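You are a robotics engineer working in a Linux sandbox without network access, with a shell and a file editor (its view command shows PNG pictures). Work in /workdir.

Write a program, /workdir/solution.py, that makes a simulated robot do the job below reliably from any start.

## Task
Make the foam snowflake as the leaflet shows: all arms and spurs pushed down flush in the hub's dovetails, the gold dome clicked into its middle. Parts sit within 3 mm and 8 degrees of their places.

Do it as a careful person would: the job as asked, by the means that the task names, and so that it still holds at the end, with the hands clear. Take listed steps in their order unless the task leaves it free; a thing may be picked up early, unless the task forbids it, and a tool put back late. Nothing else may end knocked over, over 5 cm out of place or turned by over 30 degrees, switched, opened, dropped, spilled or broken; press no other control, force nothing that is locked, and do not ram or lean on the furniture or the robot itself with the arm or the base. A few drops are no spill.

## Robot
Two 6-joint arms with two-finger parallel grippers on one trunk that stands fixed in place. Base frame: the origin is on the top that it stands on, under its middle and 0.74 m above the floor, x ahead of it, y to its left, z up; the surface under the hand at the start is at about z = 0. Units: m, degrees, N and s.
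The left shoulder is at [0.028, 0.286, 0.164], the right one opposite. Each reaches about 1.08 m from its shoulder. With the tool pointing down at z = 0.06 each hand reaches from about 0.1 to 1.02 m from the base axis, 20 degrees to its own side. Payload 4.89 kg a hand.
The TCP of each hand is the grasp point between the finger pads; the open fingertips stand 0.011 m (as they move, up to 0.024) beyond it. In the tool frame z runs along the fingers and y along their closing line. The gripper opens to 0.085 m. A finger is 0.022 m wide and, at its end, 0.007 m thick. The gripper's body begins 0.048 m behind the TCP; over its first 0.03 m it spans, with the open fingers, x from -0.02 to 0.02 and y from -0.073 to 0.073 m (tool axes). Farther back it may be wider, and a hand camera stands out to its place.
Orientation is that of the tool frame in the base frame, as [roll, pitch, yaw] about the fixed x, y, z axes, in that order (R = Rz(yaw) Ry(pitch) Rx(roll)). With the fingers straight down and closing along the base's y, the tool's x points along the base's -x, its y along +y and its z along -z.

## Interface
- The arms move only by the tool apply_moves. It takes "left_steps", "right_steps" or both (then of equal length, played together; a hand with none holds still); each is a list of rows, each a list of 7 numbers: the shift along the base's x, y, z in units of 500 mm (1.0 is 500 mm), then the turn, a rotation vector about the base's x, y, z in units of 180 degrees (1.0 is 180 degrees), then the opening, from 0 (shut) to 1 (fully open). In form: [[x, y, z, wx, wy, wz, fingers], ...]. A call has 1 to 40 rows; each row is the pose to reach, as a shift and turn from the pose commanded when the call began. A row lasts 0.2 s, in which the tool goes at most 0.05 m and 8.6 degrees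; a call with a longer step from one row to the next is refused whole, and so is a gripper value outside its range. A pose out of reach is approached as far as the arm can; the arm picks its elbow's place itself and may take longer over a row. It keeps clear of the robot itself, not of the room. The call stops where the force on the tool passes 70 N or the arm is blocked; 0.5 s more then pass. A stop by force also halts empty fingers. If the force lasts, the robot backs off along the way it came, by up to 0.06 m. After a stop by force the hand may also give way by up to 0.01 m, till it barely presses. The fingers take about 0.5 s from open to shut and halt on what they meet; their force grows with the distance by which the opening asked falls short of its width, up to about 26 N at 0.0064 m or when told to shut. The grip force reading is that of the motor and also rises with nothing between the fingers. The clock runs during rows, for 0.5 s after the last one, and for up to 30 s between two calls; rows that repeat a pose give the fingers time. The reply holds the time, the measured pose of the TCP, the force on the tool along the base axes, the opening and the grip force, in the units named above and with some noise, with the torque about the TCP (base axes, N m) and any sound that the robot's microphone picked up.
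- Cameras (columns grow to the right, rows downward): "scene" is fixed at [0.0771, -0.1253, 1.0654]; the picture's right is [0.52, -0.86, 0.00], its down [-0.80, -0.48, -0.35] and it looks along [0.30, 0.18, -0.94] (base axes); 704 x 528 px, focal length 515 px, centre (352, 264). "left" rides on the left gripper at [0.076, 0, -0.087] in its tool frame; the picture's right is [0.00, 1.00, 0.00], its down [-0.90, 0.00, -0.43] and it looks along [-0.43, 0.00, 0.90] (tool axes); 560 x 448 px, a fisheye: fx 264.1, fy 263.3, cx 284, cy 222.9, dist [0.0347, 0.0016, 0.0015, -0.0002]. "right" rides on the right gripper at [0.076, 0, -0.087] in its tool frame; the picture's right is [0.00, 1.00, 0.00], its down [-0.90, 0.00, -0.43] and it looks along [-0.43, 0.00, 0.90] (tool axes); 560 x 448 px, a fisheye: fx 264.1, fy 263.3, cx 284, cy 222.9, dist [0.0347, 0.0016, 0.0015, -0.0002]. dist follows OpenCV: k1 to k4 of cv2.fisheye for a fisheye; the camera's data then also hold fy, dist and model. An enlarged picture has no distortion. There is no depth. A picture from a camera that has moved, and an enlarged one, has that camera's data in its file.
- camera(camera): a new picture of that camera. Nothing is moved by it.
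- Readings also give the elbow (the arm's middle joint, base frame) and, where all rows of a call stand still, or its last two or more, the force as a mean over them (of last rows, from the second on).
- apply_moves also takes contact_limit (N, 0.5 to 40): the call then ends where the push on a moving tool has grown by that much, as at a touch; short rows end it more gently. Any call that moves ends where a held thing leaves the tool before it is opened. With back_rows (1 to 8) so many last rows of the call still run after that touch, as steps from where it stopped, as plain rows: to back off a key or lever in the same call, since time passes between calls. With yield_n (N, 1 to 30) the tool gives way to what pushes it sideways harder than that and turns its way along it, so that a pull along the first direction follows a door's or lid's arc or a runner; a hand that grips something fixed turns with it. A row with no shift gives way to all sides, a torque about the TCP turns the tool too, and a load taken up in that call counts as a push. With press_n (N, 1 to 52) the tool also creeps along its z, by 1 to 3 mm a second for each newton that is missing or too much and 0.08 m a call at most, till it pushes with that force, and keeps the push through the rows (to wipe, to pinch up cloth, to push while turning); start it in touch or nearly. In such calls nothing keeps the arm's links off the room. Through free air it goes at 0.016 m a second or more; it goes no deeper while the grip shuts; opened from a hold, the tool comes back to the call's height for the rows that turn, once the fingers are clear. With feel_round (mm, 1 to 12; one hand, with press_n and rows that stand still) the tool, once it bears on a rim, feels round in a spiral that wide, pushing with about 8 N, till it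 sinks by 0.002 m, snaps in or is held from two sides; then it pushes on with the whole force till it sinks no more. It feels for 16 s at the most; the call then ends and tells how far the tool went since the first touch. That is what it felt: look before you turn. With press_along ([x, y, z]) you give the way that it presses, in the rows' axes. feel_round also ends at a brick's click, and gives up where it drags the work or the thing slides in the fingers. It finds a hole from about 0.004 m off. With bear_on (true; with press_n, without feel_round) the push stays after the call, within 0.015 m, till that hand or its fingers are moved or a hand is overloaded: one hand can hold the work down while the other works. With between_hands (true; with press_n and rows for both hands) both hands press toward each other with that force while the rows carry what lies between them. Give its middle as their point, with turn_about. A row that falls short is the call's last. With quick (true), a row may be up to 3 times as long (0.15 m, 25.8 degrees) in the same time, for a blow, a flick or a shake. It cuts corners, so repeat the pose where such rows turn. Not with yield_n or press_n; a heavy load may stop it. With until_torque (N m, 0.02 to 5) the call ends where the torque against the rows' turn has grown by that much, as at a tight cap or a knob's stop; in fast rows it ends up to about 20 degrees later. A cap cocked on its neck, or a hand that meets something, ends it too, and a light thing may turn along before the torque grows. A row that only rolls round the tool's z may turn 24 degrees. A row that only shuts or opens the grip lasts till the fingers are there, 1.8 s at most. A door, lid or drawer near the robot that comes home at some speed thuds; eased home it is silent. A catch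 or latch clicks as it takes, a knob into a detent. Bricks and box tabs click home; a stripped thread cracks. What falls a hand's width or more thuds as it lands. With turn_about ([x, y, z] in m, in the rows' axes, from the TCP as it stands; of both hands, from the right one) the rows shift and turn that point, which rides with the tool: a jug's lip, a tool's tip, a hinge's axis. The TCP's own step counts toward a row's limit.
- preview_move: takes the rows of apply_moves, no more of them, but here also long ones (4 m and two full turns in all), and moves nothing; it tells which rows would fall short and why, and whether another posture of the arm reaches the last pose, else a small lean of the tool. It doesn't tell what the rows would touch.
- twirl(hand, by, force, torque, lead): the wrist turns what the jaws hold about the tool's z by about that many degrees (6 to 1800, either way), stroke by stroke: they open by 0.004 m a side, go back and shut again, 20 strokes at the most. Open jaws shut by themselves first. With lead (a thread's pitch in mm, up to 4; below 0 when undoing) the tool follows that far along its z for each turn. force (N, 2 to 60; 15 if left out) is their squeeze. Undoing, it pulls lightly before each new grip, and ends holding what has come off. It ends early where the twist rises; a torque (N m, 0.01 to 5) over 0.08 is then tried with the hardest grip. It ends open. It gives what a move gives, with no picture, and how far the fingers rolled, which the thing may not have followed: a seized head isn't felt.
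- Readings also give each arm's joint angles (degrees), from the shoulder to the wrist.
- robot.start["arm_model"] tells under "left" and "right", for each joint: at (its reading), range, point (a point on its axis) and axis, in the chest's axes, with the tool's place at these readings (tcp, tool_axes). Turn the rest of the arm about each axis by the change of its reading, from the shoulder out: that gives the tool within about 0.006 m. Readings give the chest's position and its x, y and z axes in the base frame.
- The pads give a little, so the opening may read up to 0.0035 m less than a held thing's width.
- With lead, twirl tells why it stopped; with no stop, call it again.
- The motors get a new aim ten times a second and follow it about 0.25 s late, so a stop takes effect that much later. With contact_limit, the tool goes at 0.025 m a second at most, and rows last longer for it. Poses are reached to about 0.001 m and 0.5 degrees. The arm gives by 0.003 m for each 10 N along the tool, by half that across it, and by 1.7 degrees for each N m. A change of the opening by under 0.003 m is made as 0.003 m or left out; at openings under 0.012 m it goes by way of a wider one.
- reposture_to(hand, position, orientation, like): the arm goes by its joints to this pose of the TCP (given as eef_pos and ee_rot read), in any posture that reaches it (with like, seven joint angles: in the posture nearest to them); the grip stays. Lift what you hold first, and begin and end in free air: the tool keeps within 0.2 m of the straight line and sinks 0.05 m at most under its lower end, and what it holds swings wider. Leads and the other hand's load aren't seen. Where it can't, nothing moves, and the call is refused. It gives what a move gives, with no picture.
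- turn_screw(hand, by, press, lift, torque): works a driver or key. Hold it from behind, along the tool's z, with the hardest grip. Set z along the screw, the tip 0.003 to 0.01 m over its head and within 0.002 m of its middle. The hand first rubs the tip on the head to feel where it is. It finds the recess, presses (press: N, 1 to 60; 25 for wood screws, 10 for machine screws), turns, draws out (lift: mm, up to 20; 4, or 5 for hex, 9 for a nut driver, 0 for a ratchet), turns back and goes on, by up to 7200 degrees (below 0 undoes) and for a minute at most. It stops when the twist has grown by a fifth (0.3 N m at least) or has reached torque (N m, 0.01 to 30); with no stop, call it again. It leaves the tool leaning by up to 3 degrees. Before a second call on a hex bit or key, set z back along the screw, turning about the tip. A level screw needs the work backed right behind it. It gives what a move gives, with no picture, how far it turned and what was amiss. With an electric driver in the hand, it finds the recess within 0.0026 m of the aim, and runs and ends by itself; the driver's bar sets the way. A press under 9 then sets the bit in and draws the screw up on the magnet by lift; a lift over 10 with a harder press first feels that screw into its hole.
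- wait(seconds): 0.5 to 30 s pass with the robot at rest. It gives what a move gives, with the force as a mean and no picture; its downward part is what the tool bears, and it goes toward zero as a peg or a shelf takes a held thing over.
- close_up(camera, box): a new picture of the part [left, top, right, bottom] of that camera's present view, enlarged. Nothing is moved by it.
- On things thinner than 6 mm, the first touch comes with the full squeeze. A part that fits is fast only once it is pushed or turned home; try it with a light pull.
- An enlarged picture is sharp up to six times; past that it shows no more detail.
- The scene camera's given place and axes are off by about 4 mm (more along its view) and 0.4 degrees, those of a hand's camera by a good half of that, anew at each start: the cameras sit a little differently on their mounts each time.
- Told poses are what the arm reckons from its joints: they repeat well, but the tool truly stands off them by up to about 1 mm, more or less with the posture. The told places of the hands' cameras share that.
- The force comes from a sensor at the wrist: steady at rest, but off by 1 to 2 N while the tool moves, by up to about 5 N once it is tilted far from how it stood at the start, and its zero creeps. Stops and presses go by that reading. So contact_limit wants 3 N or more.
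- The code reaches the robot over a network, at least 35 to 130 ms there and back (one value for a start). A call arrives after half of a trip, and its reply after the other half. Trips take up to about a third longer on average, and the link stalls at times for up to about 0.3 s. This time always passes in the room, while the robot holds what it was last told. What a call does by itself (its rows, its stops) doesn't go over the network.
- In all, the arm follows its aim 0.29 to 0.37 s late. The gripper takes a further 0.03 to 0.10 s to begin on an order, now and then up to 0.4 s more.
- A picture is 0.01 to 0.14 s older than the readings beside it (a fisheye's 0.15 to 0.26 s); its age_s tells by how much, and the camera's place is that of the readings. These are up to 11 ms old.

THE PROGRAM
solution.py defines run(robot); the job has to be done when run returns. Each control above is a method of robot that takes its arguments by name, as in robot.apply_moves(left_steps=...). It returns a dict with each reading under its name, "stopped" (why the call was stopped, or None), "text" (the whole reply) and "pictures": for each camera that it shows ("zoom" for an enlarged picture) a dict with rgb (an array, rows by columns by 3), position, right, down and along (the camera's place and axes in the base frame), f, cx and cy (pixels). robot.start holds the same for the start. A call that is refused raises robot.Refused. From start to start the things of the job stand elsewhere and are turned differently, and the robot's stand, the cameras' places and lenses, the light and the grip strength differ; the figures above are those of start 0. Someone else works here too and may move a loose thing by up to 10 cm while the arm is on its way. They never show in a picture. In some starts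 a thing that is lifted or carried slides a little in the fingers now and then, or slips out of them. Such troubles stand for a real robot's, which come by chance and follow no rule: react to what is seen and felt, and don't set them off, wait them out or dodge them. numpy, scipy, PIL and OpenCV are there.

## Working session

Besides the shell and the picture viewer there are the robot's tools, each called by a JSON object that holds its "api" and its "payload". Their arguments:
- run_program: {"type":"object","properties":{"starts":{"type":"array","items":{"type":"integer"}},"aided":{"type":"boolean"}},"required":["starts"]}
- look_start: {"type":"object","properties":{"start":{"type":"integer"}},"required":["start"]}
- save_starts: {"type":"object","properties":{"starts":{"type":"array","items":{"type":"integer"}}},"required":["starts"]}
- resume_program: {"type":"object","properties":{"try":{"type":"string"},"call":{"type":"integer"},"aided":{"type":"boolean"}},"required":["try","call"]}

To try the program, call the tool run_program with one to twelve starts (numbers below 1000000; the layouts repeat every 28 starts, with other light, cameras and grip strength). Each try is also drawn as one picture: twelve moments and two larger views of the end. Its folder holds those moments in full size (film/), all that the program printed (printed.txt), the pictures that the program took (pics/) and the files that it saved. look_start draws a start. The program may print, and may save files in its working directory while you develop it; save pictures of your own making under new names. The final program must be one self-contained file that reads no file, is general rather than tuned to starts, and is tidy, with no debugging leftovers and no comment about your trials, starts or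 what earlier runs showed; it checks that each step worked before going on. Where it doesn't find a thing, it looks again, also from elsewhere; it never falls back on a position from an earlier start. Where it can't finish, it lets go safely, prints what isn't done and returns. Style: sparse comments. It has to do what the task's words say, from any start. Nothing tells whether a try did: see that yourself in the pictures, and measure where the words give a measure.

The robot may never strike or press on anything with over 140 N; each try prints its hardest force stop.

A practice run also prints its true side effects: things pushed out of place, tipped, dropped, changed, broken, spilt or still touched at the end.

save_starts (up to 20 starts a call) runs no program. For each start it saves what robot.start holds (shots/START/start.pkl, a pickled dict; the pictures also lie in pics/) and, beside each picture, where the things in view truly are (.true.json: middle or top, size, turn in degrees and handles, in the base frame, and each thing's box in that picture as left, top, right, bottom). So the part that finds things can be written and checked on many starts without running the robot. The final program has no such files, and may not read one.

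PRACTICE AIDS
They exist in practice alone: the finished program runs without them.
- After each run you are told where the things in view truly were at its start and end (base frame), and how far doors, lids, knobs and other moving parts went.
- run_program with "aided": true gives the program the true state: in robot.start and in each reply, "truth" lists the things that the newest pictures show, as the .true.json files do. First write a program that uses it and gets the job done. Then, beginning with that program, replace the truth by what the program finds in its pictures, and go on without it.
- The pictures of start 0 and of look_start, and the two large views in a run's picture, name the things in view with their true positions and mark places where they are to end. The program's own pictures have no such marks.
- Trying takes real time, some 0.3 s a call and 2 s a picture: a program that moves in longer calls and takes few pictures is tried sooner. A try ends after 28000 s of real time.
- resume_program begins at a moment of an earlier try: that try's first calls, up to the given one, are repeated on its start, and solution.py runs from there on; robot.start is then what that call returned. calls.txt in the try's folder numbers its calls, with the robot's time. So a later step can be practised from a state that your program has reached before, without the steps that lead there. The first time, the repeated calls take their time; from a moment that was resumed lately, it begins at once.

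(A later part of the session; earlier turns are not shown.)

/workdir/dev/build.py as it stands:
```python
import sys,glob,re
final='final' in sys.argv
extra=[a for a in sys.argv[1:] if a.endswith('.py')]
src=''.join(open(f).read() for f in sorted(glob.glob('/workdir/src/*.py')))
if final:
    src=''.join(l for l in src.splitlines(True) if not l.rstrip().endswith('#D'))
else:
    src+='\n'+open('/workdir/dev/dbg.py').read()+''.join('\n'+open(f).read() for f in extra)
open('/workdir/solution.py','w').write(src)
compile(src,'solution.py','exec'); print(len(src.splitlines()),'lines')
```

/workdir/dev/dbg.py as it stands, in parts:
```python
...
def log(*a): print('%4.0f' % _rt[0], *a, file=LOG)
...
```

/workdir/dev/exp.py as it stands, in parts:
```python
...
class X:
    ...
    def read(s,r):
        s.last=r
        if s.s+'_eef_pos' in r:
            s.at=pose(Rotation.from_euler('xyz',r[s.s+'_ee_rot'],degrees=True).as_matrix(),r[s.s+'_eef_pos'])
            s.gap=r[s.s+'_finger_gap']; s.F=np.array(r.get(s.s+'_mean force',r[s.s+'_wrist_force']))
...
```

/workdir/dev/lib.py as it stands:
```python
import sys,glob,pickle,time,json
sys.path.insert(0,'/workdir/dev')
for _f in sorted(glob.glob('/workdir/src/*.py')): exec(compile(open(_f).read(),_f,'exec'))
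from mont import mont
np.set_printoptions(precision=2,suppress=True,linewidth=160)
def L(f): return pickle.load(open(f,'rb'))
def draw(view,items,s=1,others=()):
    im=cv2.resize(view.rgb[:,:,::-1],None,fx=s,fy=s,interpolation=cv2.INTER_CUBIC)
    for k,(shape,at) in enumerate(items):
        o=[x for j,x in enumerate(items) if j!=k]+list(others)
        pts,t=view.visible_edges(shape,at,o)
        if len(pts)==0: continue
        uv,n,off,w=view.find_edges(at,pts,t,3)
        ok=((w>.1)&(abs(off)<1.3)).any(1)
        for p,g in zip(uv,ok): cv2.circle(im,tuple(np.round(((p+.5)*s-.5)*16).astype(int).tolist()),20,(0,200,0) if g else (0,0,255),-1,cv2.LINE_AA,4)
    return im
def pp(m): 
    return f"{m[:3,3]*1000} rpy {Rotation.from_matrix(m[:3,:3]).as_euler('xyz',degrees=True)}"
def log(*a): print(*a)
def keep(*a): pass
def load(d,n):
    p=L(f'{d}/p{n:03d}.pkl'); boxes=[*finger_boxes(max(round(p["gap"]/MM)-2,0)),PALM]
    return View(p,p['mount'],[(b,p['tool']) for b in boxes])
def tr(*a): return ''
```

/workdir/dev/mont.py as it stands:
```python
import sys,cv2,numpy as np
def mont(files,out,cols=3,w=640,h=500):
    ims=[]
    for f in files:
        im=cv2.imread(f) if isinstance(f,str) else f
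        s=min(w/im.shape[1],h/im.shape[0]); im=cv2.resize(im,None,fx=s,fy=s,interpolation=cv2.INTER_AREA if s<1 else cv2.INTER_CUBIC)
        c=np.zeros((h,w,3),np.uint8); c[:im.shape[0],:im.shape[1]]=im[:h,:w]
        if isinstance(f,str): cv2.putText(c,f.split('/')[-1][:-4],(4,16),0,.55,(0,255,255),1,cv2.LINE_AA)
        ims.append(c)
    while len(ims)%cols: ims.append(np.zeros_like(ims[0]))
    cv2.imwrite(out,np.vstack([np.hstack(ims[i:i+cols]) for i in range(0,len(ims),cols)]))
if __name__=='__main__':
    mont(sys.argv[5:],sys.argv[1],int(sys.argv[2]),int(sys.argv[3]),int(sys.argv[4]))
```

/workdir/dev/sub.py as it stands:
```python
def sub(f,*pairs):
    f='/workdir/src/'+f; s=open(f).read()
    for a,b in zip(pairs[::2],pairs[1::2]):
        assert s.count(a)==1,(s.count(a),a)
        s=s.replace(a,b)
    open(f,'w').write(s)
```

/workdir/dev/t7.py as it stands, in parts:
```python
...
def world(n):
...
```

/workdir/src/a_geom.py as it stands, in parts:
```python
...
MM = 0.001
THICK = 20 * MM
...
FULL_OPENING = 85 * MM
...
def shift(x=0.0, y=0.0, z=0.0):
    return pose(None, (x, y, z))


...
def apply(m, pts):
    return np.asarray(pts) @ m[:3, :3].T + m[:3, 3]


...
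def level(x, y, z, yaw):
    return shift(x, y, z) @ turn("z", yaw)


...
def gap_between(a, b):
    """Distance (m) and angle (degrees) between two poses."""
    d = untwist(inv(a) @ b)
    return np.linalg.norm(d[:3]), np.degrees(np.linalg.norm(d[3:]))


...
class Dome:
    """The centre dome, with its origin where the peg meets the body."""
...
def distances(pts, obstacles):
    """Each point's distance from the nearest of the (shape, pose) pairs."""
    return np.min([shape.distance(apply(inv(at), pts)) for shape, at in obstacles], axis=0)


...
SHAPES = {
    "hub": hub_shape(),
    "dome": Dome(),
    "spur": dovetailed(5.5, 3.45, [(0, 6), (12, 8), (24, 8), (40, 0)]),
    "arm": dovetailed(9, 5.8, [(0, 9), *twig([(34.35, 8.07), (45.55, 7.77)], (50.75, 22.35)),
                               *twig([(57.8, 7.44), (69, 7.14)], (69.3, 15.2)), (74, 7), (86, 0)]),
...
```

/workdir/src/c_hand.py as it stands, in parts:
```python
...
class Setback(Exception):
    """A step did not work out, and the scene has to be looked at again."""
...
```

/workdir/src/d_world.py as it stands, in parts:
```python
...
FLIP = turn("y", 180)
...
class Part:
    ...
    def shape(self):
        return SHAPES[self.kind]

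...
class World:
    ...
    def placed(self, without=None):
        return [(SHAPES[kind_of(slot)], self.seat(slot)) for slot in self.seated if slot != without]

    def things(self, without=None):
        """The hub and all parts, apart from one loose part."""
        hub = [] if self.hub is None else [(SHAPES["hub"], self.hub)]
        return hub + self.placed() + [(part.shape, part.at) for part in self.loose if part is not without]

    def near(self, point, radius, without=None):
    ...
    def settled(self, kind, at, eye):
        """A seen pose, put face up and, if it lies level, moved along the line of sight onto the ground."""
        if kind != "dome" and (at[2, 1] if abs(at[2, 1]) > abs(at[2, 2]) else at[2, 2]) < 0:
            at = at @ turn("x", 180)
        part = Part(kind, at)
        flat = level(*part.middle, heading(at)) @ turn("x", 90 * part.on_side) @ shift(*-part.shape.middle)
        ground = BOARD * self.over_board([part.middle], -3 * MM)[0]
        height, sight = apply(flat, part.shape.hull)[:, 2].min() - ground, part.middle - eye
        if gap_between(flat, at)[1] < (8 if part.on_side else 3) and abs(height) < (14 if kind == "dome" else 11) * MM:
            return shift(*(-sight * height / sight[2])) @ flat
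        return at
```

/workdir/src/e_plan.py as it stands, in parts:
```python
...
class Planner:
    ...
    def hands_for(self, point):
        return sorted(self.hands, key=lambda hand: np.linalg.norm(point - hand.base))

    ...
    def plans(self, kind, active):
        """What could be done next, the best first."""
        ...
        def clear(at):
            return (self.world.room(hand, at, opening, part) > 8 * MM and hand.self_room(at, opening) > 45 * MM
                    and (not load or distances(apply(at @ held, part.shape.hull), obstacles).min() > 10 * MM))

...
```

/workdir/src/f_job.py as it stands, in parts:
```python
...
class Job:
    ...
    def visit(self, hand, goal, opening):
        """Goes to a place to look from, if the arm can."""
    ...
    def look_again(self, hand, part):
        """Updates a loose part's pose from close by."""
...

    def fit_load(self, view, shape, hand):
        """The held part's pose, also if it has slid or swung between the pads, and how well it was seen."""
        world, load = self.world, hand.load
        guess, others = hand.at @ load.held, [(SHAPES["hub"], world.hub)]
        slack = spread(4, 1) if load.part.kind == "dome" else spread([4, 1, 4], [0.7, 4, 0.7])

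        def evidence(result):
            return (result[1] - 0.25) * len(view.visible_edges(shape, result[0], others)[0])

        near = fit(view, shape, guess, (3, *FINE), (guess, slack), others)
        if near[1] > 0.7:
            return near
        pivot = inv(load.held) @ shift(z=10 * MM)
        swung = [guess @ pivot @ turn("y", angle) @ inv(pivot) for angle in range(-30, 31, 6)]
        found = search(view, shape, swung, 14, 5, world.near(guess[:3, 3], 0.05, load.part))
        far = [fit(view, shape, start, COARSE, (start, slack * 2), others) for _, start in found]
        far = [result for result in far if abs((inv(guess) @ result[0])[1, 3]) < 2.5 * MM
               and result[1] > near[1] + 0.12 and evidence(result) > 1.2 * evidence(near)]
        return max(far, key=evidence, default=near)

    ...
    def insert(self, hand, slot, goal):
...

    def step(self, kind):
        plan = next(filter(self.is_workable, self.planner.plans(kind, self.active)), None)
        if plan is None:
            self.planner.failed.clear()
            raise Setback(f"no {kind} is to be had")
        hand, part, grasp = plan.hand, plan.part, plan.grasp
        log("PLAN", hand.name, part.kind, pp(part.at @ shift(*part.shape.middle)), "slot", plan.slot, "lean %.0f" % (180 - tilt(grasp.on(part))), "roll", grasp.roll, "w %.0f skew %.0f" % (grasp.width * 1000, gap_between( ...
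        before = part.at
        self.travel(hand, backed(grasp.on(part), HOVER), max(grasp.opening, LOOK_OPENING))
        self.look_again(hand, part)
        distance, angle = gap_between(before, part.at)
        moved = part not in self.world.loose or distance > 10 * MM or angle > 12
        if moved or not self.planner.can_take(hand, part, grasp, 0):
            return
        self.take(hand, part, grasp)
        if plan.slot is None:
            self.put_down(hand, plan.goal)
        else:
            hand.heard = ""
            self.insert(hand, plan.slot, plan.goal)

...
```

```bash
cd /workdir; python dev/sum.py runs/026_*; f=runs/026_start221/log.txt; for n in $(grep -n SETBACK $f | cut -d: -f1); do sed -n "$((n-14)),$((n+1))p" $f | grep -v " pic " | cut -c1-210; echo; done
```

```text
026_start100 t 609 Fmax 6 load 0.65/0.85 hub 0.82/0.89 again 0.17/0.95
   rS6 rS4 rS2 rS0 {bottomed 2.6} lS>F lS>F lS> * lS10 lS>F lS8 lS8 lA7 lA1 rA5 rA11 rA> * rA9 lA> lA3 rD12 * ~snap {felt 1.2}
026_start103 t 522 Fmax 6 load 0.73/0.84 hub 0.82/0.87 again 0.73/0.97
   rS0 {bottomed 2.3} rS8 rS6 * rS2 lS10 lS> * lS4 lA7 lA1 lA3 rA5 rA11 rA> * rA9 * rD12 * ~snap {felt 0.4}
026_start111 t 586 Fmax 7 load 0.55/0.85 hub 0.83/0.89 again 0.18/0.97
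   lS10 lS6 lS0 lS8 lS> lS2 rS>F rS>F rS>F rS4 rS4 {bottomed 3.0} rA5 rA9 rA11 lA3 lA1 lA7 rD12 * ~snap {felt 0.1}
026_start122 t 628 Fmax 5 load 0.64/0.85 hub 0.83/0.89 again 0.83/0.97
   rS10 rS6 lS8 lS> * lS0 rS> * rS2 rS> rS4 lA9 lA3 lA1 rA5 {bottomed 1.7} rA7 lA> lA11 rD12 * ~snap {felt 0.4}
026_start133 t 596 Fmax 5 load 0.49/0.86 hub 0.80/0.89 again 0.11/0.96
   rS4 lS8 lS6 rS2 rS>F rS0 rS0 lS> * lS10 lA7 lA1 rA5 rA9 rA11 lA> * lA3 rD12 * ~snap {felt 0.6}
026_start138 t 564 Fmax 4 load 0.62/0.85 hub 0.84/0.89 again 0.18/0.96
   rS4 rS2 lS10 lS> lS0 rS> rS> rS8 rS> rS6 rA5 rA3 rA9 lA7 lA11 lA1 rD12 * ~snap {felt 0.2}
026_start221 t 716 Fmax 5 load 0.71/0.85 hub 0.83/0.89 again 0.84/0.97
   lS8 
   !!line 113: the spur is not between the fingers
   rS4 lS8 lS8 lS10 lS0 lA> lS> lS2 lS> (pv) lS6 lA11 lA1 rA5 rA9 rA> rA3 lA> * ~thud !natslip lA7 * rD12 * ~snap {felt 0.1}
026_start249 t 642 Fmax 6 load 0.59/0.84 hub 0.82/0.88 again 0.74/0.96
   lS8 * lS0 rS4 lS10 lA> lS> lS2 lS> (pv) lS6 lA11 lA1 * rA5 rA9 rA> rA3 lA> lA7 * rD12 * ~snap {felt -0.3}
  75 identify arm [ 438.34 -212.77   28.  ] 0.98 [ 442.35 -213.13   22.  ] rpy [   0.      0.   -150.88]TRUE [ 442. -214.   22.] yaw -151 tilt 0 seen-true [0.35 0.87 0.  ]
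  75 identify arm [ 207.58 -208.52   28.  ] 0.92 [ 205.14 -210.79   22.  ] rpy [0.   0.   3.14]TRUE [ 204. -212.   22.] yaw 3 tilt 0 seen-true [1.14 1.21 0.  ]
  75 survey [] ['spur', 'spur', 'spur', 'spur', 'arm', 'arm', 'arm', 'arm', 'dome', 'spur', 'spur', 'arm', 'arm'] missing []
  82    mv r [ 349.8 -599.5  340.1] err [ 0.2  0.5 -0.1 -0.1 -0.1 -0.1] F [0.  0.4 0.2] gap 0.0 
  82 PLAN left spur [433.32 128.03  22.  ] rpy [  0.     0.   -58.74] slot 8 lean 0 roll 0 w 16 skew 0 
  86    mv l [435.7 123.6  99.4] err [-0.02 -0.26  0.19 -0.1  -0.1  -0.04] F [ 0.1 -0.1  0.5] gap 45.1 
  86    again spur [ 0.28 -0.04 -0.04] rpy [ 0.13 -0.01 -0.04] TRUE [433. 128.  22.] yaw -59 tilt 0 seen-true [ 0.42 -0.23 -0.04] 1.00
  87    mv l [435.8 123.9  69.8] err [ 0.44  0.03 -0.21  0.    0.   -0.08] F [-0.1 -0.2  0.4] gap 30.1 
  90    mv l [436.  123.6  39.8] err [ 0.08  0.04 -0.21 -0.1  -0.1  -0.08] F [ 0.3 -0.2  0.5] gap 30.1 
  92    mv l [436.  123.6  39.7] err [ 0.08  0.04 -0.11 -0.1  -0.1  -0.08] F [ 0.3 -0.3  0.5] gap 0.0 
  93    mv l [436.  123.6  39.7] err [ 0.08  0.04 -0.11 -0.1  -0.1  -0.08] F [ 0.3 -0.2  0.5] gap 30.1 
  93 SETBACK the spur is not between the fingers
  95    mv l [435.8 123.7  85.7] err [ 0.11 -0.04 -0.7   0.    0.    0.  ] F [ 0.3  0.3 -0.3] gap 30.1 

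 591    mv r [327.1 206.2  73.5] err [-0.05 -0.1   0.07  0.02 -0.11 -0.17] F [-0.7 -0.1 -0.1] gap 50.6 
 591    hub [326.97 130.53  21.57] rpy [ 0.22 -0.01  0.12] TRUE [327. 130.  22.] yaw -90 tilt 0 seen-true [-0.03  0.53 -0.43] 0.88
 591    seat 3 [-0.15 -0.27  0.35] rpy [0.06 0.19 0.09] TRUE [327. 222.  22.] yaw 90 tilt 0 seen-true [-0.02  0.48  0.15] 0.93
 599    mv r [ 350.3 -599.9  339.9] err [-0.3  0.1  0.1 -0.1 -0.1 -0. ] F [-0.8  0.1 -0.2] gap 50.6 
 599 PLAN left arm [240.63 400.74  22.  ] rpy [ 0.    0.   90.68] slot None lean 36 roll 0 w 18 skew 0 [325.13 368.67  22.  ] rpy [  0.   0. 120.]
 608    mv l [241.5 325.5  89.9] err [-0.38  0.02  0.26  0.11  0.2   0.15] F [-0.1  0.1  0.2] gap 45.1 
 608    again arm [ 0.19  1.09 -0.21] rpy [0.1  0.   0.11] TRUE [239. 401.  22.] yaw 91 tilt 0 seen-true [ 0.46 -0.08 -0.22] 0.93
 609    mv l [239.9 342.8  65.7] err [-0.37  0.37  0.16  0.11 -0.1   0.15] F [0.  0.6 0.3] gap 31.4 
 612    mv l [239.6 359.9  41.8] err [-0.16  0.43 -0.45  0.21 -0.1   0.15] F [-0.3  0.3  0.1] gap 31.4 
 613    mv l [239.6 359.8  41.8] err [-0.08  0.43 -0.51  0.21 -0.2   0.15] F [-0.3  0.   0.1] gap 9.9 
 615    mv l [240.8 339.6  84.3] err [ 0.11 -0.49  0.36  0.21 -0.1   0.15] F [-0.1  0.5  0. ] gap 9.9 
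 617    mv l [339.2 344.2  87.9] err [ 0.83  0.04 -4.03 -0.   -0.1  -0.  ] F [-0.3  0.3 -0.1] gap 0.0 stopped in row 10 (left hand): the held thing left the tool; the commanded pose is now the heard: thud
 617 SETBACK stopped in row 10 (left hand): the held thing left the tool; the commanded pose is now the measured one
 619    mv l [339.4 343.9  89.7] err [-0.77 -0.02  0.33  0.06  0.1   0.08] F [-0.4  0.4 -0.3] gap 0.0 
```

```bash
cd /workdir; cat > dev/t19.py <<'E'
import glob,re,numpy as np
def nums(s): return [float(x) for x in re.findall(r'-?\d+\.?\d*(?:e-?\d+)?',s)]
for f in sorted(glob.glob('runs/01[89]*/log.txt')+glob.glob('runs/02[56]*/log.txt')):
    L=open(f).read().splitlines(); last=None; k=0
    for i,l in enumerate(L):
        w=l.split()
        if len(w)<2: continue
        if w[1]=='PLAN': last=l; k+=1; prev=L[i]
        if w[1]=='again' and 'TRUE' in l:
            p=np.array(nums(last)[1:4]); t=np.array(nums(l.split('TRUE')[1])[:3])
            if np.linalg.norm((p-t)[:2])>12:
                db=min(np.hypot(t[0]-60,abs(t[1])-420),999)
                print(f[5:17],'plan',k,last.split()[3],p.round(),'->',t,'d %.0f'%np.linalg.norm((p-t)[:2]),'base %.0f'%db,l.split('yaw')[1].split('seen')[0])
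E
python dev/t19.py
```

```text
018_start28/ plan 6 spur [186. 316.  27.] -> [186. 330.  10.] d 15 base 155  -30 tilt 0 
018_start49/ plan 6 spur [ 259. -210.   22.] -> [ 273. -166.   22.] d 47 base 331  -167 tilt 180 
018_start49/ plan 10 arm [496. 286.  22.] -> [442. 311.  22.] d 60 base 397  -33 tilt 0 
019_start34/ plan 2 spur [ 201. -103.   27.] -> [ 201. -117.   10.] d 14 base 334  -53 tilt 0 
019_start35/ plan 2 spur [342.   8.  22.] -> [271.  54.  22.] d 85 base 422  160 tilt 0 
025_start137 plan 4 spur [129. -62.  10.] -> [94. 21. 10.] d 89 base 400  119 tilt 0 
025_start193 plan 3 spur [128. -62.  10.] -> [130.  14.  10.] d 76 base 412  108 tilt 0 
```

```bash
cd /workdir; python - <<'E'
import json,collections
for n in range(28):
    T={}
    for cam in('scene','left','right'):
        for t in json.load(open(f'shots/{n}/pics/000_{cam}.true.json'))['things']: T[(t['name'],tuple(t['centre']))]=t
    print(n,[(t['name'].split()[-1][0],round(t['tilt'])) for t in T.values() if t['tilt']>30 and 'leaflet' not in t['name']],end='; ')
print(); print(list(T.values())[1])
E
grep -l "seat.*tilt 1[78]" runs/02[56]*/log.txt runs/019*/log.txt; grep -n -B1 "seat.*tilt 1[78]" runs/026_start133/log.txt runs/026_start100/log.txt runs/026_start111/log.txt | cut -c1-200 | head -20
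```

```text
0 []; 1 []; 2 [('s', 90)]; 3 []; 4 []; 5 []; 6 []; 7 []; 8 []; 9 [('s', 90)]; 10 []; 11 []; 12 []; 13 []; 14 [('s', 90)]; 15 []; 16 [('s', 90)]; 17 [('s', 90)]; 18 [('s', 90)]; 19 []; 20 []; 21 [('s', 90)]; 22 []; 23 []; 24 []; 25 []; 26 []; 27 [('s', 90)]; 
{'name': 'snowflake spur', 'centre': [0.472, 0.266, 0.022], 'size': [0.054, 0.016, 0.02], 'yaw': -30.0, 'tilt': 0, 'foot_top_z': [0.012, 0.032]}
runs/026_start133/log.txt
runs/026_start133/log.txt-266- 264    hub [377.74 -19.99  21.6 ] rpy [0.03 0.1  0.06] TRUE [377. -20.  22.] yaw -90 tilt 0 seen-true [ 0.74  0.01 -0.4 ] 0.87
runs/026_start133/log.txt:267: 264    seat 0 [-0.54 -0.19  1.25] rpy [-0.34  0.27 -0.21] TRUE [447. -20.  22.] yaw 0 tilt 180 seen-true [-0.7  -0.16  0.66] 0.91
--
runs/026_start133/log.txt-552- 588    pic 111 r (560, 560)
runs/026_start133/log.txt:553: 588    seat 0 [-0.48 -0.67  1.88] rpy [-1.89 -0.32  0.06] TRUE [447. -20.  22.] yaw 0 tilt 180 seen-true [-1.07 -0.41  1.68] 0.87
```

```bash
cd /workdir; sed -n 545,580p runs/026_start133/log.txt | grep -E "pic|seat" | cut -c1-150; python - <<'E'
import sys; sys.path.insert(0,'dev')
from lib import *
d='runs/026_start133'
ims=[L(f'{d}/p{n:03d}.pkl')['rgb'][:,:,2::-1] for n in (111,113,115,117)]
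cv2.imwrite('/tmp/a.png',np.vstack([np.hstack(ims[:2]),np.hstack(ims[2:])]))
E
```

```text
 586    pic 108 r (560, 560)
 586    seat 12 [-0.29 -0.28  0.16] rpy [ 0.06  0.11 -0.  ] TRUE [377. -20.  38.] yaw -60 tilt 0 seen-true [ 0.42 -0.13 -0.28] 0.90
 588    pic 109 r (448, 560)
 588    pic 110 r (560, 560)
 588    pic 111 r (560, 560)
 588    seat 0 [-0.48 -0.67  1.88] rpy [-1.89 -0.32  0.06] TRUE [447. -20.  22.] yaw 0 tilt 180 seen-true [-1.07 -0.41  1.68] 0.87
 588    pic 112 r (560, 560)
 588    seat 1 [-0.03 -0.03  0.03] rpy [ 0.21  0.08 -0.08] TRUE [457.  26.  22.] yaw 30 tilt 0 seen-true [ 0.05  0.21 -0.37] 0.92
 588    pic 113 r (560, 560)
 588    seat 2 [-0.1   0.06  1.56] rpy [ 0.04  0.82 -0.21] TRUE [412.  41.  22.] yaw 60 tilt 0 seen-true [-0.24 -1.01  1.02] 0.78
 588    pic 114 r (560, 560)
 588    seat 3 [0.36 0.04 0.3 ] rpy [ 0.04  0.03 -0.05] TRUE [377.  73.  22.] yaw 90 tilt 0 seen-true [ 0.25 -0.34 -0.1 ] 0.91
 588    pic 115 r (560, 560)
 588    seat 4 [-0.25 -0.05  2.29] rpy [-2.34  1.01  0.68] TRUE [342.  40.  22.] yaw 121 tilt 0 seen-true [ 0.76 -0.24  1.74] 0.70
 588    pic 116 r (560, 560)
 588    seat 5 [-0.38 -0.45  0.75] rpy [-0.04 -0.21 -0.01] TRUE [298.  27.  22.] yaw 150 tilt 0 seen-true [ 0.08 -0.59  0.6 ] 0.92
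 588    pic 117 r (560, 560)
 588    seat 6 [-0.8   0.55  1.22] rpy [1.8  0.08 0.03] TRUE [309. -20.  22.] yaw -180 tilt 0 seen-true [ 0.02 -0.39  0.99] 0.83
 588    pic 118 r (560, 560)
 588    seat 7 [0.03 0.04 0.65] rpy [-0.23  0.04  0.04] TRUE [297. -66.  22.] yaw -150 tilt 0 seen-true [0.59 0.03 0.48] 0.90
 588    pic 119 r (560, 560)
 588    seat 8 [-0.83 -0.34  0.9 ] rpy [-0.12  0.27  0.04] TRUE [343. -79.  22.] yaw -120 tilt 0 seen-true [-0.08  0.22  0.7 ] 0.90
 588    pic 120 r (560, 560)
 588    seat 9 [0.31 0.23 0.62] rpy [-0.07  0.26  0.06] TRUE [ 378. -113.   22.] yaw -90 tilt 0 seen-true [-0.36  0.79  0.35] 0.93
 588    pic 121 r (560, 560)
 588    seat 10 [-0.32 -0.01  0.32] rpy [ 2.51  0.17 -0.19] TRUE [412. -80.  22.] yaw -60 tilt 0 seen-true [-0.31  0.63  0.11] 0.89
 588    pic 122 r (560, 560)
 588    seat 11 [ 0.93  0.04 -0.11] rpy [-0.03  0.22  0.15] TRUE [458. -66.  22.] yaw -30 tilt 0 seen-true [-0.02 -0.14 -0.46] 0.94
 588    pic 123 r (560, 560)
 588    seat 12 [-0.07 -0.07 -0.44] rpy [-0.02  0.04 -0.  ] TRUE [377. -20.  38.] yaw -60 tilt 0 seen-true [ 0.25  0.16 -0.69] 0.99
```

View /tmp/a.png

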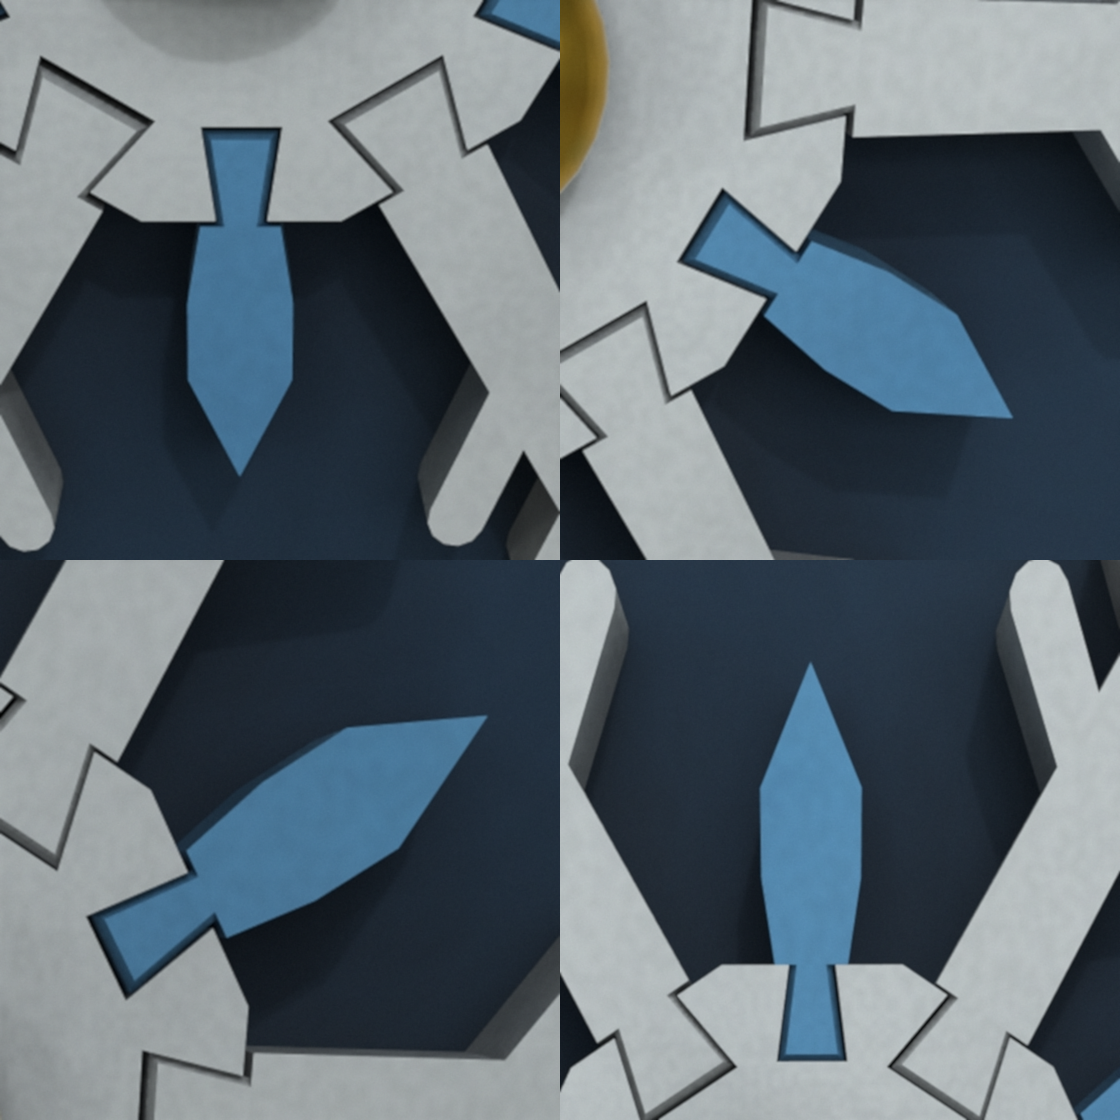

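```bash
cd /workdir; cat dev/drops.py; echo ------; cat dev/drop.py; for s in 249 103 122 138; do f=runs/026_start$s; t=$(grep "PLAN right dome" $f/log.txt | head -1 | awk '{print $1}'); echo $s $t $(awk -v t=$t '$2<=t+0.5{l=$0} END{print l}' $f/calls.txt); done
```

```text
# dev only: open the fingers at a random moment of some carries
_rng = np.random.default_rng(); _left = [3]; _arm = [False]
_steps, _travel = Hand.steps, Job.travel
def _dsteps(self, rows):
    out = _steps(self, rows)
    if _arm[0] and len(rows) > 6:
        _arm[0] = False
        r = out[self.name + "_steps"]; k = int(len(r) * _rng.uniform(0.35, 1.0)) - 1
        for row in r[k:k + 3]: row[6] = 0.75
        log("note DROP", self.load.part.kind)
    return out
def _dtravel(self, hand, goal, opening=None, rest=3):
    if hand.load and _left[0] and _rng.random() < (0.5 if hand.load.part.kind == "dome" else 0.22):
        _left[0] -= 1; _arm[0] = True
        _travel(self, hand, goal, opening, 3); _arm[0] = False
        hand.grip(0); self.check_load(hand)
    else:
        _travel(self, hand, goal, opening, rest)
Hand.steps, Job.travel = _dsteps, _dtravel
------
# dev only: let go of what the hand holds on the way, then do the job from there
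_job = run
def run(robot):
    r = dict(robot.wait(seconds=0.5))
    h = min((Hand(robot, n, r) for n in ("right", "left")), key=lambda h: h.at[2, 3])
    d = np.array(DROP) / 500; n = int(np.linalg.norm(DROP) / 45) + 2
    rows = [[*(d * (i + 1) / n), 0, 0, 0, 0.0 if i < n - OPEN_AT else 1.0] for i in range(n)]
    robot.apply_moves(**{h.name + "_steps": rows + rows[-1:] * 3})
    robot.apply_moves(**{h.name + "_steps": [[0, 0, 0.04 * i, 0, 0, 0, 1.0] for i in (1, 2)]})
    _job(robot)
DROP, OPEN_AT = (-165, 265, 0), 2
249 596 379 596.0 s preview_move
103 477 331 477.3 s preview_move
122 583 399 582.7 s preview_move
138 520 354 519.9 s preview_move
```

```bash
cd /workdir; sed -e 's/_left = \[3\]/_left = [6]/' -e 's/(0.5 if hand.load.part.kind == "dome" else 0.22)/(1 if hand.load.part.kind == "dome" else 0)/' -e 's/uniform(0.35, 1.0)/uniform(0.2, 0.95)/' dev/drops.py > dev/dropdome.py; python dev/build.py dev/dropdome.py
```

```text
1669 lines
```

{"api": "resume_program", "payload": {"try": "026_start103", "call": 330, "aided": true}}

```text
start 103: the program ran to its end; ended at 790 s after 279 calls; force stops 0; side effects: none; picture: runs/027_start103/film.png
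truly, at the start (base frame, m): snowflake arm middle [0.277, 0.083, 0.022], turned 178.0 degrees; snowflake spur middle [0.221, -0.001, 0.022], turned -74.0 degrees; snowflake arm middle [0.301, -0.211, 0.022], turned 151.0 degrees; snowflake spur middle [0.428, -0.152, 0.022], turned -23.0 degrees; snowflake arm middle [0.367, 0.281, 0.022], turned 85.0 degrees; snowflake spur middle [0.189, 0.257, 0.01], turned -110.0 degrees; snowflake arm middle [0.196, -0.301, 0.016], turned 85.0 degrees; snowflake spur middle [0.188, -0.149, 0.01], turned -180.0 degrees; snowflake arm middle [0.461, 0.095, 0.022], turned 22.0 degrees; snowflake spur middle [0.305, 0.372, 0.022], turned 11.0 degrees; snowflake arm middle [0.412, -0.377, 0.022], turned -19.0 degrees; snowflake spur middle [0.413, -0.293, 0.022], turned -19.0 degrees; centre dome middle [0.538, -0.283, 0.028], turned -28.0 degrees; snowflake leaflet middle [0.636, -0.02, 0.145], turned -90.0 degrees; snowflake kit board middle [0.479, -0.02, 0.012], turned -90.0 degrees; snowflake hub middle [0.377, -0.02, 0.022], turned -90.0 degrees
truly, at the end (base frame, m): snowflake arm middle [0.298, -0.068, 0.022], turned -149.0 degrees; snowflake spur middle [0.345, -0.081, 0.022], turned -116.0 degrees; snowflake arm middle [0.297, 0.025, 0.022], turned 150.0 degrees; snowflake spur middle [0.446, -0.019, 0.022], turned 0.0 degrees; snowflake arm middle [0.376, 0.072, 0.022], turned 90.0 degrees; snowflake spur middle [0.341, 0.039, 0.022], turned 121.0 degrees; snowflake arm middle [0.377, -0.112, 0.022], turned -91.0 degrees; snowflake spur middle [0.307, -0.021, 0.022], turned -179.0 degrees; snowflake arm middle [0.457, 0.027, 0.022], turned 29.0 degrees; snowflake spur middle [0.413, -0.079, 0.022], turned -56.0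 degrees; snowflake arm middle [0.457, -0.065, 0.022], turned -30.0 degrees; snowflake spur middle [0.41, 0.041, 0.022], turned 62.0 degrees; centre dome middle [0.377, -0.02, 0.038], turned 14.0 degrees
Looking again: the dome slipped out of the fingers.
Looking again: the dome slipped out of the fingers.
Looking again: the dome slipped out of the fingers.
Looking again: the dome slipped out of the fingers.
The snowflake is complete.
```

{"api": "resume_program", "payload": {"try": "026_start122", "call": 398, "aided": true}}

```text
start 122: the program ran to its end; ended at 1285 s after 733 calls; force stops 0; side effects: none; picture: runs/028_start122/film.png
truly, at the start (base frame, m): snowflake arm middle [0.215, 0.362, 0.022], turned -63.0 degrees; snowflake spur middle [0.323, 0.159, 0.022], turned 175.0 degrees; snowflake arm middle [0.15, -0.072, 0.018], turned 131.0 degrees; snowflake spur middle [0.26, -0.026, 0.022], turned -28.0 degrees; snowflake arm middle [0.326, 0.365, 0.022], turned 121.0 degrees; snowflake spur middle [0.256, 0.189, 0.022], turned 35.0 degrees; snowflake arm middle [0.19, 0.055, 0.022], turned -92.0 degrees; snowflake spur middle [0.201, -0.311, 0.022], turned -15.0 degrees; snowflake arm middle [0.455, 0.446, 0.022], turned -174.0 degrees; snowflake spur middle [0.444, -0.039, 0.022], turned 95.0 degrees; snowflake arm middle [0.27, -0.221, 0.022], turned 105.0 degrees; snowflake spur middle [0.151, -0.219, 0.017], turned -24.0 degrees; centre dome middle [0.517, -0.223, 0.028], turned -147.0 degrees; snowflake leaflet middle [0.586, 0.08, 0.145], turned -90.0 degrees; snowflake kit board middle [0.429, 0.08, 0.012], turned -90.0 degrees; snowflake hub middle [0.327, 0.08, 0.022], turned -90.0 degrees
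truly, at the end (base frame, m): snowflake arm middle [0.407, 0.034, 0.022], turned -30.0 degrees; snowflake spur middle [0.397, 0.08, 0.022], turned 0.0 degrees; snowflake arm middle [0.247, 0.126, 0.022], turned 150.0 degrees; snowflake spur middle [0.361, 0.02, 0.022], turned -61.0 degrees; snowflake arm middle [0.327, 0.173, 0.022], turned 90.0 degrees; snowflake spur middle [0.292, 0.02, 0.022], turned -120.0 degrees; snowflake arm middle [0.327, -0.013, 0.022], turned -90.0 degrees; snowflake spur middle [0.292, 0.14, 0.022], turned 120.0 degrees; snowflake arm middle [0.408, 0.126, 0.022], turned 30.0 degrees; snowflake spur middle [0.257, 0.08, 0.022], turned 179.0 degrees; snowflake arm middle [0.247, 0.034, 0.022], turned -150.0 degrees; snowflake spur middle [0.362, 0.14, 0.022], turned 60.0 degrees; centre dome middle [0.377, 0.029, 0.038], turned -122.0 degrees
Looking again: the dome slipped out of the fingers.
Looking again: no dome is to be had.
Looking again: no dome is to be had.
Looking again: no dome is to be had.
Looking again: no dome is to be had.
Looking again: no dome is to be had.
Looking again: no dome is to be had.
Looking again: no dome is to be had.
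Looking again: no dome is to be had.
Looking again: no dome is to be had.
Looking again: no dome is to be had.
Looking again: no dome is to be had.
Looking again: no dome is to be had.
Looking again: no dome is to be had.
Looking again: no dome is to be had.
Not done, still to be seated: 1 dome
```

```bash
cd /workdir; python dev/sum.py runs/027_start103 runs/028_start122 | cut -c1-300 | head -12; f=runs/028_start122/log.txt; n=$(grep -n "DROP" $f | head -1 | cut -d: -f1); m=$(grep -n "no dome is" $f | head -1 | cut -d: -f1); sed -n "$n,${m}p" $f | grep -E "identify|survey|SETBACK|PLAN|seat 12|seat 11|preview" | cut -c1-220; grep -E "identify dome|PLAN" runs/027_start103/log.txt | grep -v " 0.[0-4][0-9] " | cut -c1-200
```

```text
027_start103 t 790 Fmax 2 load 0.71/0.90 hub 0.67/0.88 again 0.67/0.72
   rS6 * rD12 {DROP dome} !slip rD12 {DROP dome} !slip rD12 {DROP dome} !slip lD12 {DROP dome} !slip * ~snap {felt 0.2}
028_start122 t 1285 Fmax 3 hub 0.69/0.89 again 0.84/0.84
   rD12 {DROP dome} !slip 
   !!line 202: no dome is to be had
   
   !!line 259: no dome is to be had
   
   !!line 311: no dome is to be had
   
   !!line 374: no dome is to be had
   
 720 SETBACK the dome slipped out of the fingers
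 723    seat 11 [ 0.31 -0.22 -0.43] rpy [-0.36 -0.23 -0.12] TRUE [407.  34.  22.] yaw -30 tilt 0 seen-true [-1.99 -1.76 -0.19] 0.86
 723    seat 12 [ 0. -0.  0.] rpy [0. 0. 0.]  0.00
 752 identify dome [324.98  78.43  37.2 ] 0.00 
 752 identify dome [404.98  78.69  37.17] 0.20 [385.61  30.24  30.  ] rpy [ 0.  0. -0.]TRUE [377.  29.  38.] yaw -122 tilt 0 seen-true [  8.61   1.24 -10.  ]
 752 identify dome [364.76 147.84  37.28] 0.00 
 752 identify dome [284.76 147.58  37.31] 0.00 
 752 identify dome [244.98  78.17  37.23] 0.00 
 752 identify dome [285.2    9.01  37.12] 0.00 
 752 identify dome [365.2    9.27  37.09] 0.92 [383.31  25.09  30.  ] rpy [0. 0. 0.]TRUE [377.  29.  38.] yaw -122 tilt 0 seen-true [  6.31  -3.91 -10.  ]
 752 survey [0, 1, 2, 3, 4, 5, 6, 7, 8, 9, 10, 11] ['dome'] missing []
 752 SETBACK no dome is to be had
 594 PLAN right spur [307.44 -20.12  22.  ] rpy [   0.      0.   -179.83] slot 6 lean 0 roll 0 w 16 skew 0 
 623 PLAN right dome [ 538.41 -282.97   30.  ] rpy [ 0.  0. -0.] slot 12 lean 0 roll 0 w 43 skew 0 
 654 identify dome [ 528.92 -259.24   28.  ] 0.79 [ 528.58 -260.26   34.7 ] rpy [  3.67  35.83 -60.85]TRUE [ 531. -258.   29.] yaw -19 tilt 34 seen-true [-2.88 -1.18  4.08]
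 654 PLAN right dome [ 528.58 -260.26   34.7 ] rpy [  3.67  35.83 -60.85] slot 12 lean 36 roll 0 w 43 skew 0 
 683 identify dome [ 451.87 -335.8    28.  ] 0.93 [ 449.73 -332.94   31.93] rpy [-14.76  32.93  85.62]TRUE [ 452. -334.   29.] yaw 20 tilt 34 seen-true [-1.84 -0.03  1.3 ]
 683 PLAN right dome [ 449.73 -332.94   31.93] rpy [-14.76  32.93  85.62] slot 12 lean 36 roll 0 w 43 skew 0 
 736 identify dome [376.06 -20.97  37.24] 0.90 [378.2    3.69  51.49] rpy [-1.54 34.65 87.34]TRUE [379.   3.  49.] yaw 33 tilt 34 seen-true [-0.8  -0.45  0.84]
 736 PLAN left dome [378.2    3.69  51.49] rpy [-1.54 34.65 87.34] slot 12 lean 35 roll 0 w 43 skew 0 
```

```bash
cd /workdir; cat > /tmp/e4.py <<'E'
import sys; sys.path.insert(0,'/workdir/dev')
from sub import sub
sub('d_world.py',
'''"""A seen pose, put face up and, if it lies level, moved along the line of sight onto the ground."""''',
'''"""A seen pose, put face up and, if it lies level, moved along the line of sight onto what bears it."""''',
"""        if gap_between(flat, at)[1] < (8 if part.on_side else 3) and abs(height) < (14 if kind == "dome" else 11) * MM:
            return shift(*(-sight * height / sight[2])) @ flat
        return at
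""","""        if gap_between(flat, at)[1] > (8 if part.on_side else 3):
            return at
        for rise, tolerance in ((0, 14 if kind == "dome" else 11), (Dome.PEG, 7), (THICK, 7)):
            resting = shift(*(sight * (rise - height) / sight[2])) @ flat
            if distances(apply(resting, part.shape.hull), self.flake()).min() > -4 * MM:
                return resting if abs(height - rise) < tolerance * MM else at
        return at
""",
"""    def things(self, without=None):
        \"\"\"The hub and all parts, apart from one loose part.\"\"\"
        hub = [] if self.hub is None else [(SHAPES["hub"], self.hub)]
        return hub + self.placed() + [(part.shape, part.at) for part in self.loose if part is not without]
""","""    def flake(self):
        return [] if self.hub is None else [(SHAPES["hub"], self.hub), *self.placed()]

    def things(self, without=None):
        \"\"\"The hub and all parts, apart from one loose part.\"\"\"
        return self.flake() + [(part.shape, part.at) for part in self.loose if part is not without]
""")
sub('f_job.py',
"""    def fit_load(self""","""    def inspect(self, part):
        for hand, yaw in itertools.product(self.planner.hands_for(part.middle), (0, 90, -90, 180)):
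            if self.visit(hand, level(*part.middle, yaw) @ shift(0.035, 0, 0.09) @ FLIP, FULL_OPENING):
                return self.look_again(hand, part)

    def fit_load(self""",
"""    def step(self, kind):
        plan = next(filter(self.is_workable, self.planner.plans(kind, self.active)), None)
        if plan is None:
            self.planner.failed.clear()
            raise Setback(f"no {kind} is to be had")
""","""    def choose(self, kind):
        \"\"\"The best workable plan; where there is none, the parts are measured from closer by.\"\"\"
        for part in [None, *(part for part in self.world.loose if part.kind == kind)]:
            if part in self.world.loose:
                self.inspect(part)
            plan = next(filter(self.is_workable, self.planner.plans(kind, self.active)), None)
            if plan:
                return plan
        self.planner.failed.clear()
        raise Setback(f"no {kind} is to be had")

    def step(self, kind):
        plan = self.choose(kind)
""")
E
python /tmp/e4.py; python dev/build.py dev/dropdome.py; grep -n "PLAN right dome" runs/026_start249/log.txt | head -1;  f=runs/028_start122; awk '$2>=715 && $2<=724' $f/calls.txt | head
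```

```text
1688 lines
529: 596 PLAN right dome [ 483.09 -124.04   30.  ] rpy [0. 0. 0.] slot 12 lean 0 roll 0 w 43 skew 0 
496 717.9 s apply_moves
497 719.5 s apply_moves
498 720.6 s apply_moves
499 720.7 s preview_move
500 722.8 s apply_moves
501 722.9 s camera
502 722.9 s close_up
503 723.0 s close_up
504 723.1 s close_up
505 723.2 s close_up
```

{"api": "resume_program", "payload": {"try": "028_start122", "call": 498, "aided": true}}

```text
start 122: the program ran to its end; ended at 1059 s after 329 calls; force stops 0; side effects: none; picture: runs/029_start122/film.png
truly, at the start (base frame, m): snowflake arm middle [0.215, 0.362, 0.022], turned -63.0 degrees; snowflake spur middle [0.323, 0.159, 0.022], turned 175.0 degrees; snowflake arm middle [0.15, -0.072, 0.018], turned 131.0 degrees; snowflake spur middle [0.26, -0.026, 0.022], turned -28.0 degrees; snowflake arm middle [0.326, 0.365, 0.022], turned 121.0 degrees; snowflake spur middle [0.256, 0.189, 0.022], turned 35.0 degrees; snowflake arm middle [0.19, 0.055, 0.022], turned -92.0 degrees; snowflake spur middle [0.201, -0.311, 0.022], turned -15.0 degrees; snowflake arm middle [0.455, 0.446, 0.022], turned -174.0 degrees; snowflake spur middle [0.444, -0.039, 0.022], turned 95.0 degrees; snowflake arm middle [0.27, -0.221, 0.022], turned 105.0 degrees; snowflake spur middle [0.151, -0.219, 0.017], turned -24.0 degrees; centre dome middle [0.517, -0.223, 0.028], turned -147.0 degrees; snowflake leaflet middle [0.586, 0.08, 0.145], turned -90.0 degrees; snowflake kit board middle [0.429, 0.08, 0.012], turned -90.0 degrees; snowflake hub middle [0.327, 0.08, 0.022], turned -90.0 degrees
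truly, at the end (base frame, m): snowflake arm middle [0.407, 0.034, 0.022], turned -30.0 degrees; snowflake spur middle [0.397, 0.08, 0.022], turned 0.0 degrees; snowflake arm middle [0.247, 0.126, 0.022], turned 150.0 degrees; snowflake spur middle [0.361, 0.02, 0.022], turned -61.0 degrees; snowflake arm middle [0.327, 0.173, 0.022], turned 90.0 degrees; snowflake spur middle [0.292, 0.02, 0.022], turned -120.0 degrees; snowflake arm middle [0.327, -0.013, 0.022], turned -90.0 degrees; snowflake spur middle [0.292, 0.14, 0.022], turned 120.0 degrees; snowflake arm middle [0.408, 0.126, 0.022], turned 30.0 degrees; snowflake spur middle [0.257, 0.08, 0.022], turned 179.0 degrees; snowflake arm middle [0.247, 0.034, 0.022], turned -150.0 degrees; snowflake spur middle [0.362, 0.14, 0.022], turned 60.0 degrees; centre dome middle [0.327, 0.08, 0.038], turned -88.0 degrees
Looking again: no hand gets over the hub.
Looking again: the dome slipped out of the fingers.
Looking again: the dome slipped out of the fingers.
The snowflake is complete.
```

{"api": "resume_program", "payload": {"try": "026_start249", "call": 378, "aided": true}}

```text
start 249: the program ran to its end; ended at 785 s after 195 calls; force stops 0; side effects: none; picture: runs/030_start249/film.png
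truly, at the start (base frame, m): snowflake arm middle [0.24, 0.401, 0.022], turned 91.0 degrees; snowflake spur middle [0.176, 0.407, 0.022], turned 96.0 degrees; snowflake arm middle [0.204, -0.212, 0.022], turned 3.0 degrees; snowflake spur middle [0.128, -0.062, 0.01], turned 121.0 degrees; snowflake arm middle [0.36, 0.471, 0.022], turned 74.0 degrees; snowflake spur middle [0.15, 0.251, 0.01], turned -119.0 degrees; snowflake arm middle [0.199, 0.085, 0.022], turned -169.0 degrees; snowflake spur middle [0.433, 0.128, 0.022], turned -59.0 degrees; snowflake arm middle [0.418, 0.259, 0.022], turned -15.0 degrees; snowflake spur middle [0.245, 0.253, 0.022], turned 33.0 degrees; snowflake arm middle [0.442, -0.214, 0.022], turned -151.0 degrees; snowflake spur middle [0.322, -0.183, 0.022], turned -152.0 degrees; centre dome middle [0.483, -0.124, 0.028], turned 88.0 degrees; snowflake leaflet middle [0.586, 0.13, 0.145], turned -90.0 degrees; snowflake kit board middle [0.429, 0.13, 0.012], turned -90.0 degrees; snowflake hub middle [0.327, 0.13, 0.022], turned -90.0 degrees
truly, at the end (base frame, m): snowflake arm middle [0.248, 0.084, 0.022], turned -150.0 degrees; snowflake spur middle [0.258, 0.13, 0.022], turned 179.0 degrees; snowflake arm middle [0.328, 0.222, 0.022], turned 90.0 degrees; snowflake spur middle [0.292, 0.19, 0.022], turned 121.0 degrees; snowflake arm middle [0.408, 0.176, 0.022], turned 30.0 degrees; snowflake spur middle [0.362, 0.19, 0.022], turned 60.0 degrees; snowflake arm middle [0.247, 0.176, 0.022], turned 150.0 degrees; snowflake spur middle [0.292, 0.07, 0.022], turned -120.0 degrees; snowflake arm middle [0.407, 0.084, 0.022], turned -30.0 degrees; snowflake spur middle [0.396, 0.13, 0.022], turned 0.0 degrees; snowflake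 arm middle [0.327, 0.037, 0.022], turned -90.0 degrees; snowflake spur middle [0.362, 0.07, 0.022], turned -60.0 degrees; centre dome middle [0.327, 0.13, 0.038], turned 103.0 degrees
Looking again: the dome slipped out of the fingers.
Looking again: the dome slipped out of the fingers.
Looking again: the dome slipped out of the fingers.
The snowflake is complete.
```

{"api": "resume_program", "payload": {"try": "026_start138", "call": 353, "aided": true}}

```text
start 138: the program ran to its end; ended at 969 s after 500 calls; force stops 0; side effects: none; picture: runs/031_start138/film.png
truly, at the start (base frame, m): snowflake arm middle [0.276, 0.264, 0.022], turned -79.0 degrees; snowflake spur middle [0.33, 0.08, 0.022], turned 4.0 degrees; snowflake arm middle [0.3, -0.349, 0.022], turned -157.0 degrees; snowflake spur middle [0.201, -0.205, 0.017], turned -1.0 degrees; snowflake arm middle [0.367, 0.281, 0.022], turned 85.0 degrees; snowflake spur middle [0.177, 0.082, 0.01], turned -91.0 degrees; snowflake arm middle [0.189, -0.1, 0.017], turned 141.0 degrees; snowflake spur middle [0.395, -0.153, 0.022], turned 62.0 degrees; snowflake arm middle [0.454, 0.289, 0.022], turned 110.0 degrees; snowflake spur middle [0.47, -0.08, 0.022], turned 80.0 degrees; snowflake arm middle [0.447, -0.331, 0.022], turned 96.0 degrees; snowflake spur middle [0.191, -0.273, 0.01], turned 71.0 degrees; centre dome middle [0.53, -0.344, 0.028], turned -178.0 degrees; snowflake leaflet middle [0.636, -0.02, 0.145], turned -90.0 degrees; snowflake kit board middle [0.479, -0.02, 0.012], turned -90.0 degrees; snowflake hub middle [0.377, -0.02, 0.022], turned -90.0 degrees
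truly, at the end (base frame, m): snowflake arm middle [0.458, -0.067, 0.022], turned -30.0 degrees; snowflake spur middle [0.447, -0.021, 0.022], turned -1.0 degrees; snowflake arm middle [0.377, -0.113, 0.022], turned -90.0 degrees; snowflake spur middle [0.343, -0.08, 0.022], turned -120.0 degrees; snowflake arm middle [0.297, -0.067, 0.022], turned -150.0 degrees; snowflake spur middle [0.412, -0.08, 0.022], turned -60.0 degrees; snowflake arm middle [0.298, 0.026, 0.022], turned 150.0 degrees; snowflake spur middle [0.412, 0.039, 0.022], turned 60.0 degrees; snowflake arm middle [0.457, 0.026, 0.022], turned 30.0 degrees; snowflake spur middle [0.343, 0.039, 0.022], turned 120.0 degrees; snowflake arm middle [0.378, 0.072, 0.022], turned 90.0 degrees; snowflake spur middle [0.308, -0.02, 0.022], turned 180.0 degrees; centre dome middle [0.446, -0.161, 0.028], turned -169.0 degrees
Looking again: the dome slipped out of the fingers.
Looking again: the dome slipped out of the fingers.
Looking again: the dome slipped out of the fingers.
Looking again: the dome is not where it was.
Looking again: the dome is not where it was.
Looking again: the dome is not where it was.
Looking again: the dome is not where it was.
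Looking again: the dome is not where it was.
Looking again: the dome is not where it was.
Looking again: no dome is to be had.
Looking again: the dome is not where it was.
Looking again: the dome is not where it was.
Looking again: the dome is not where it was.
Looking again: the dome is not where it was.
Looking again: the dome is not where it was.
Not done, still to be seated: 1 dome
```

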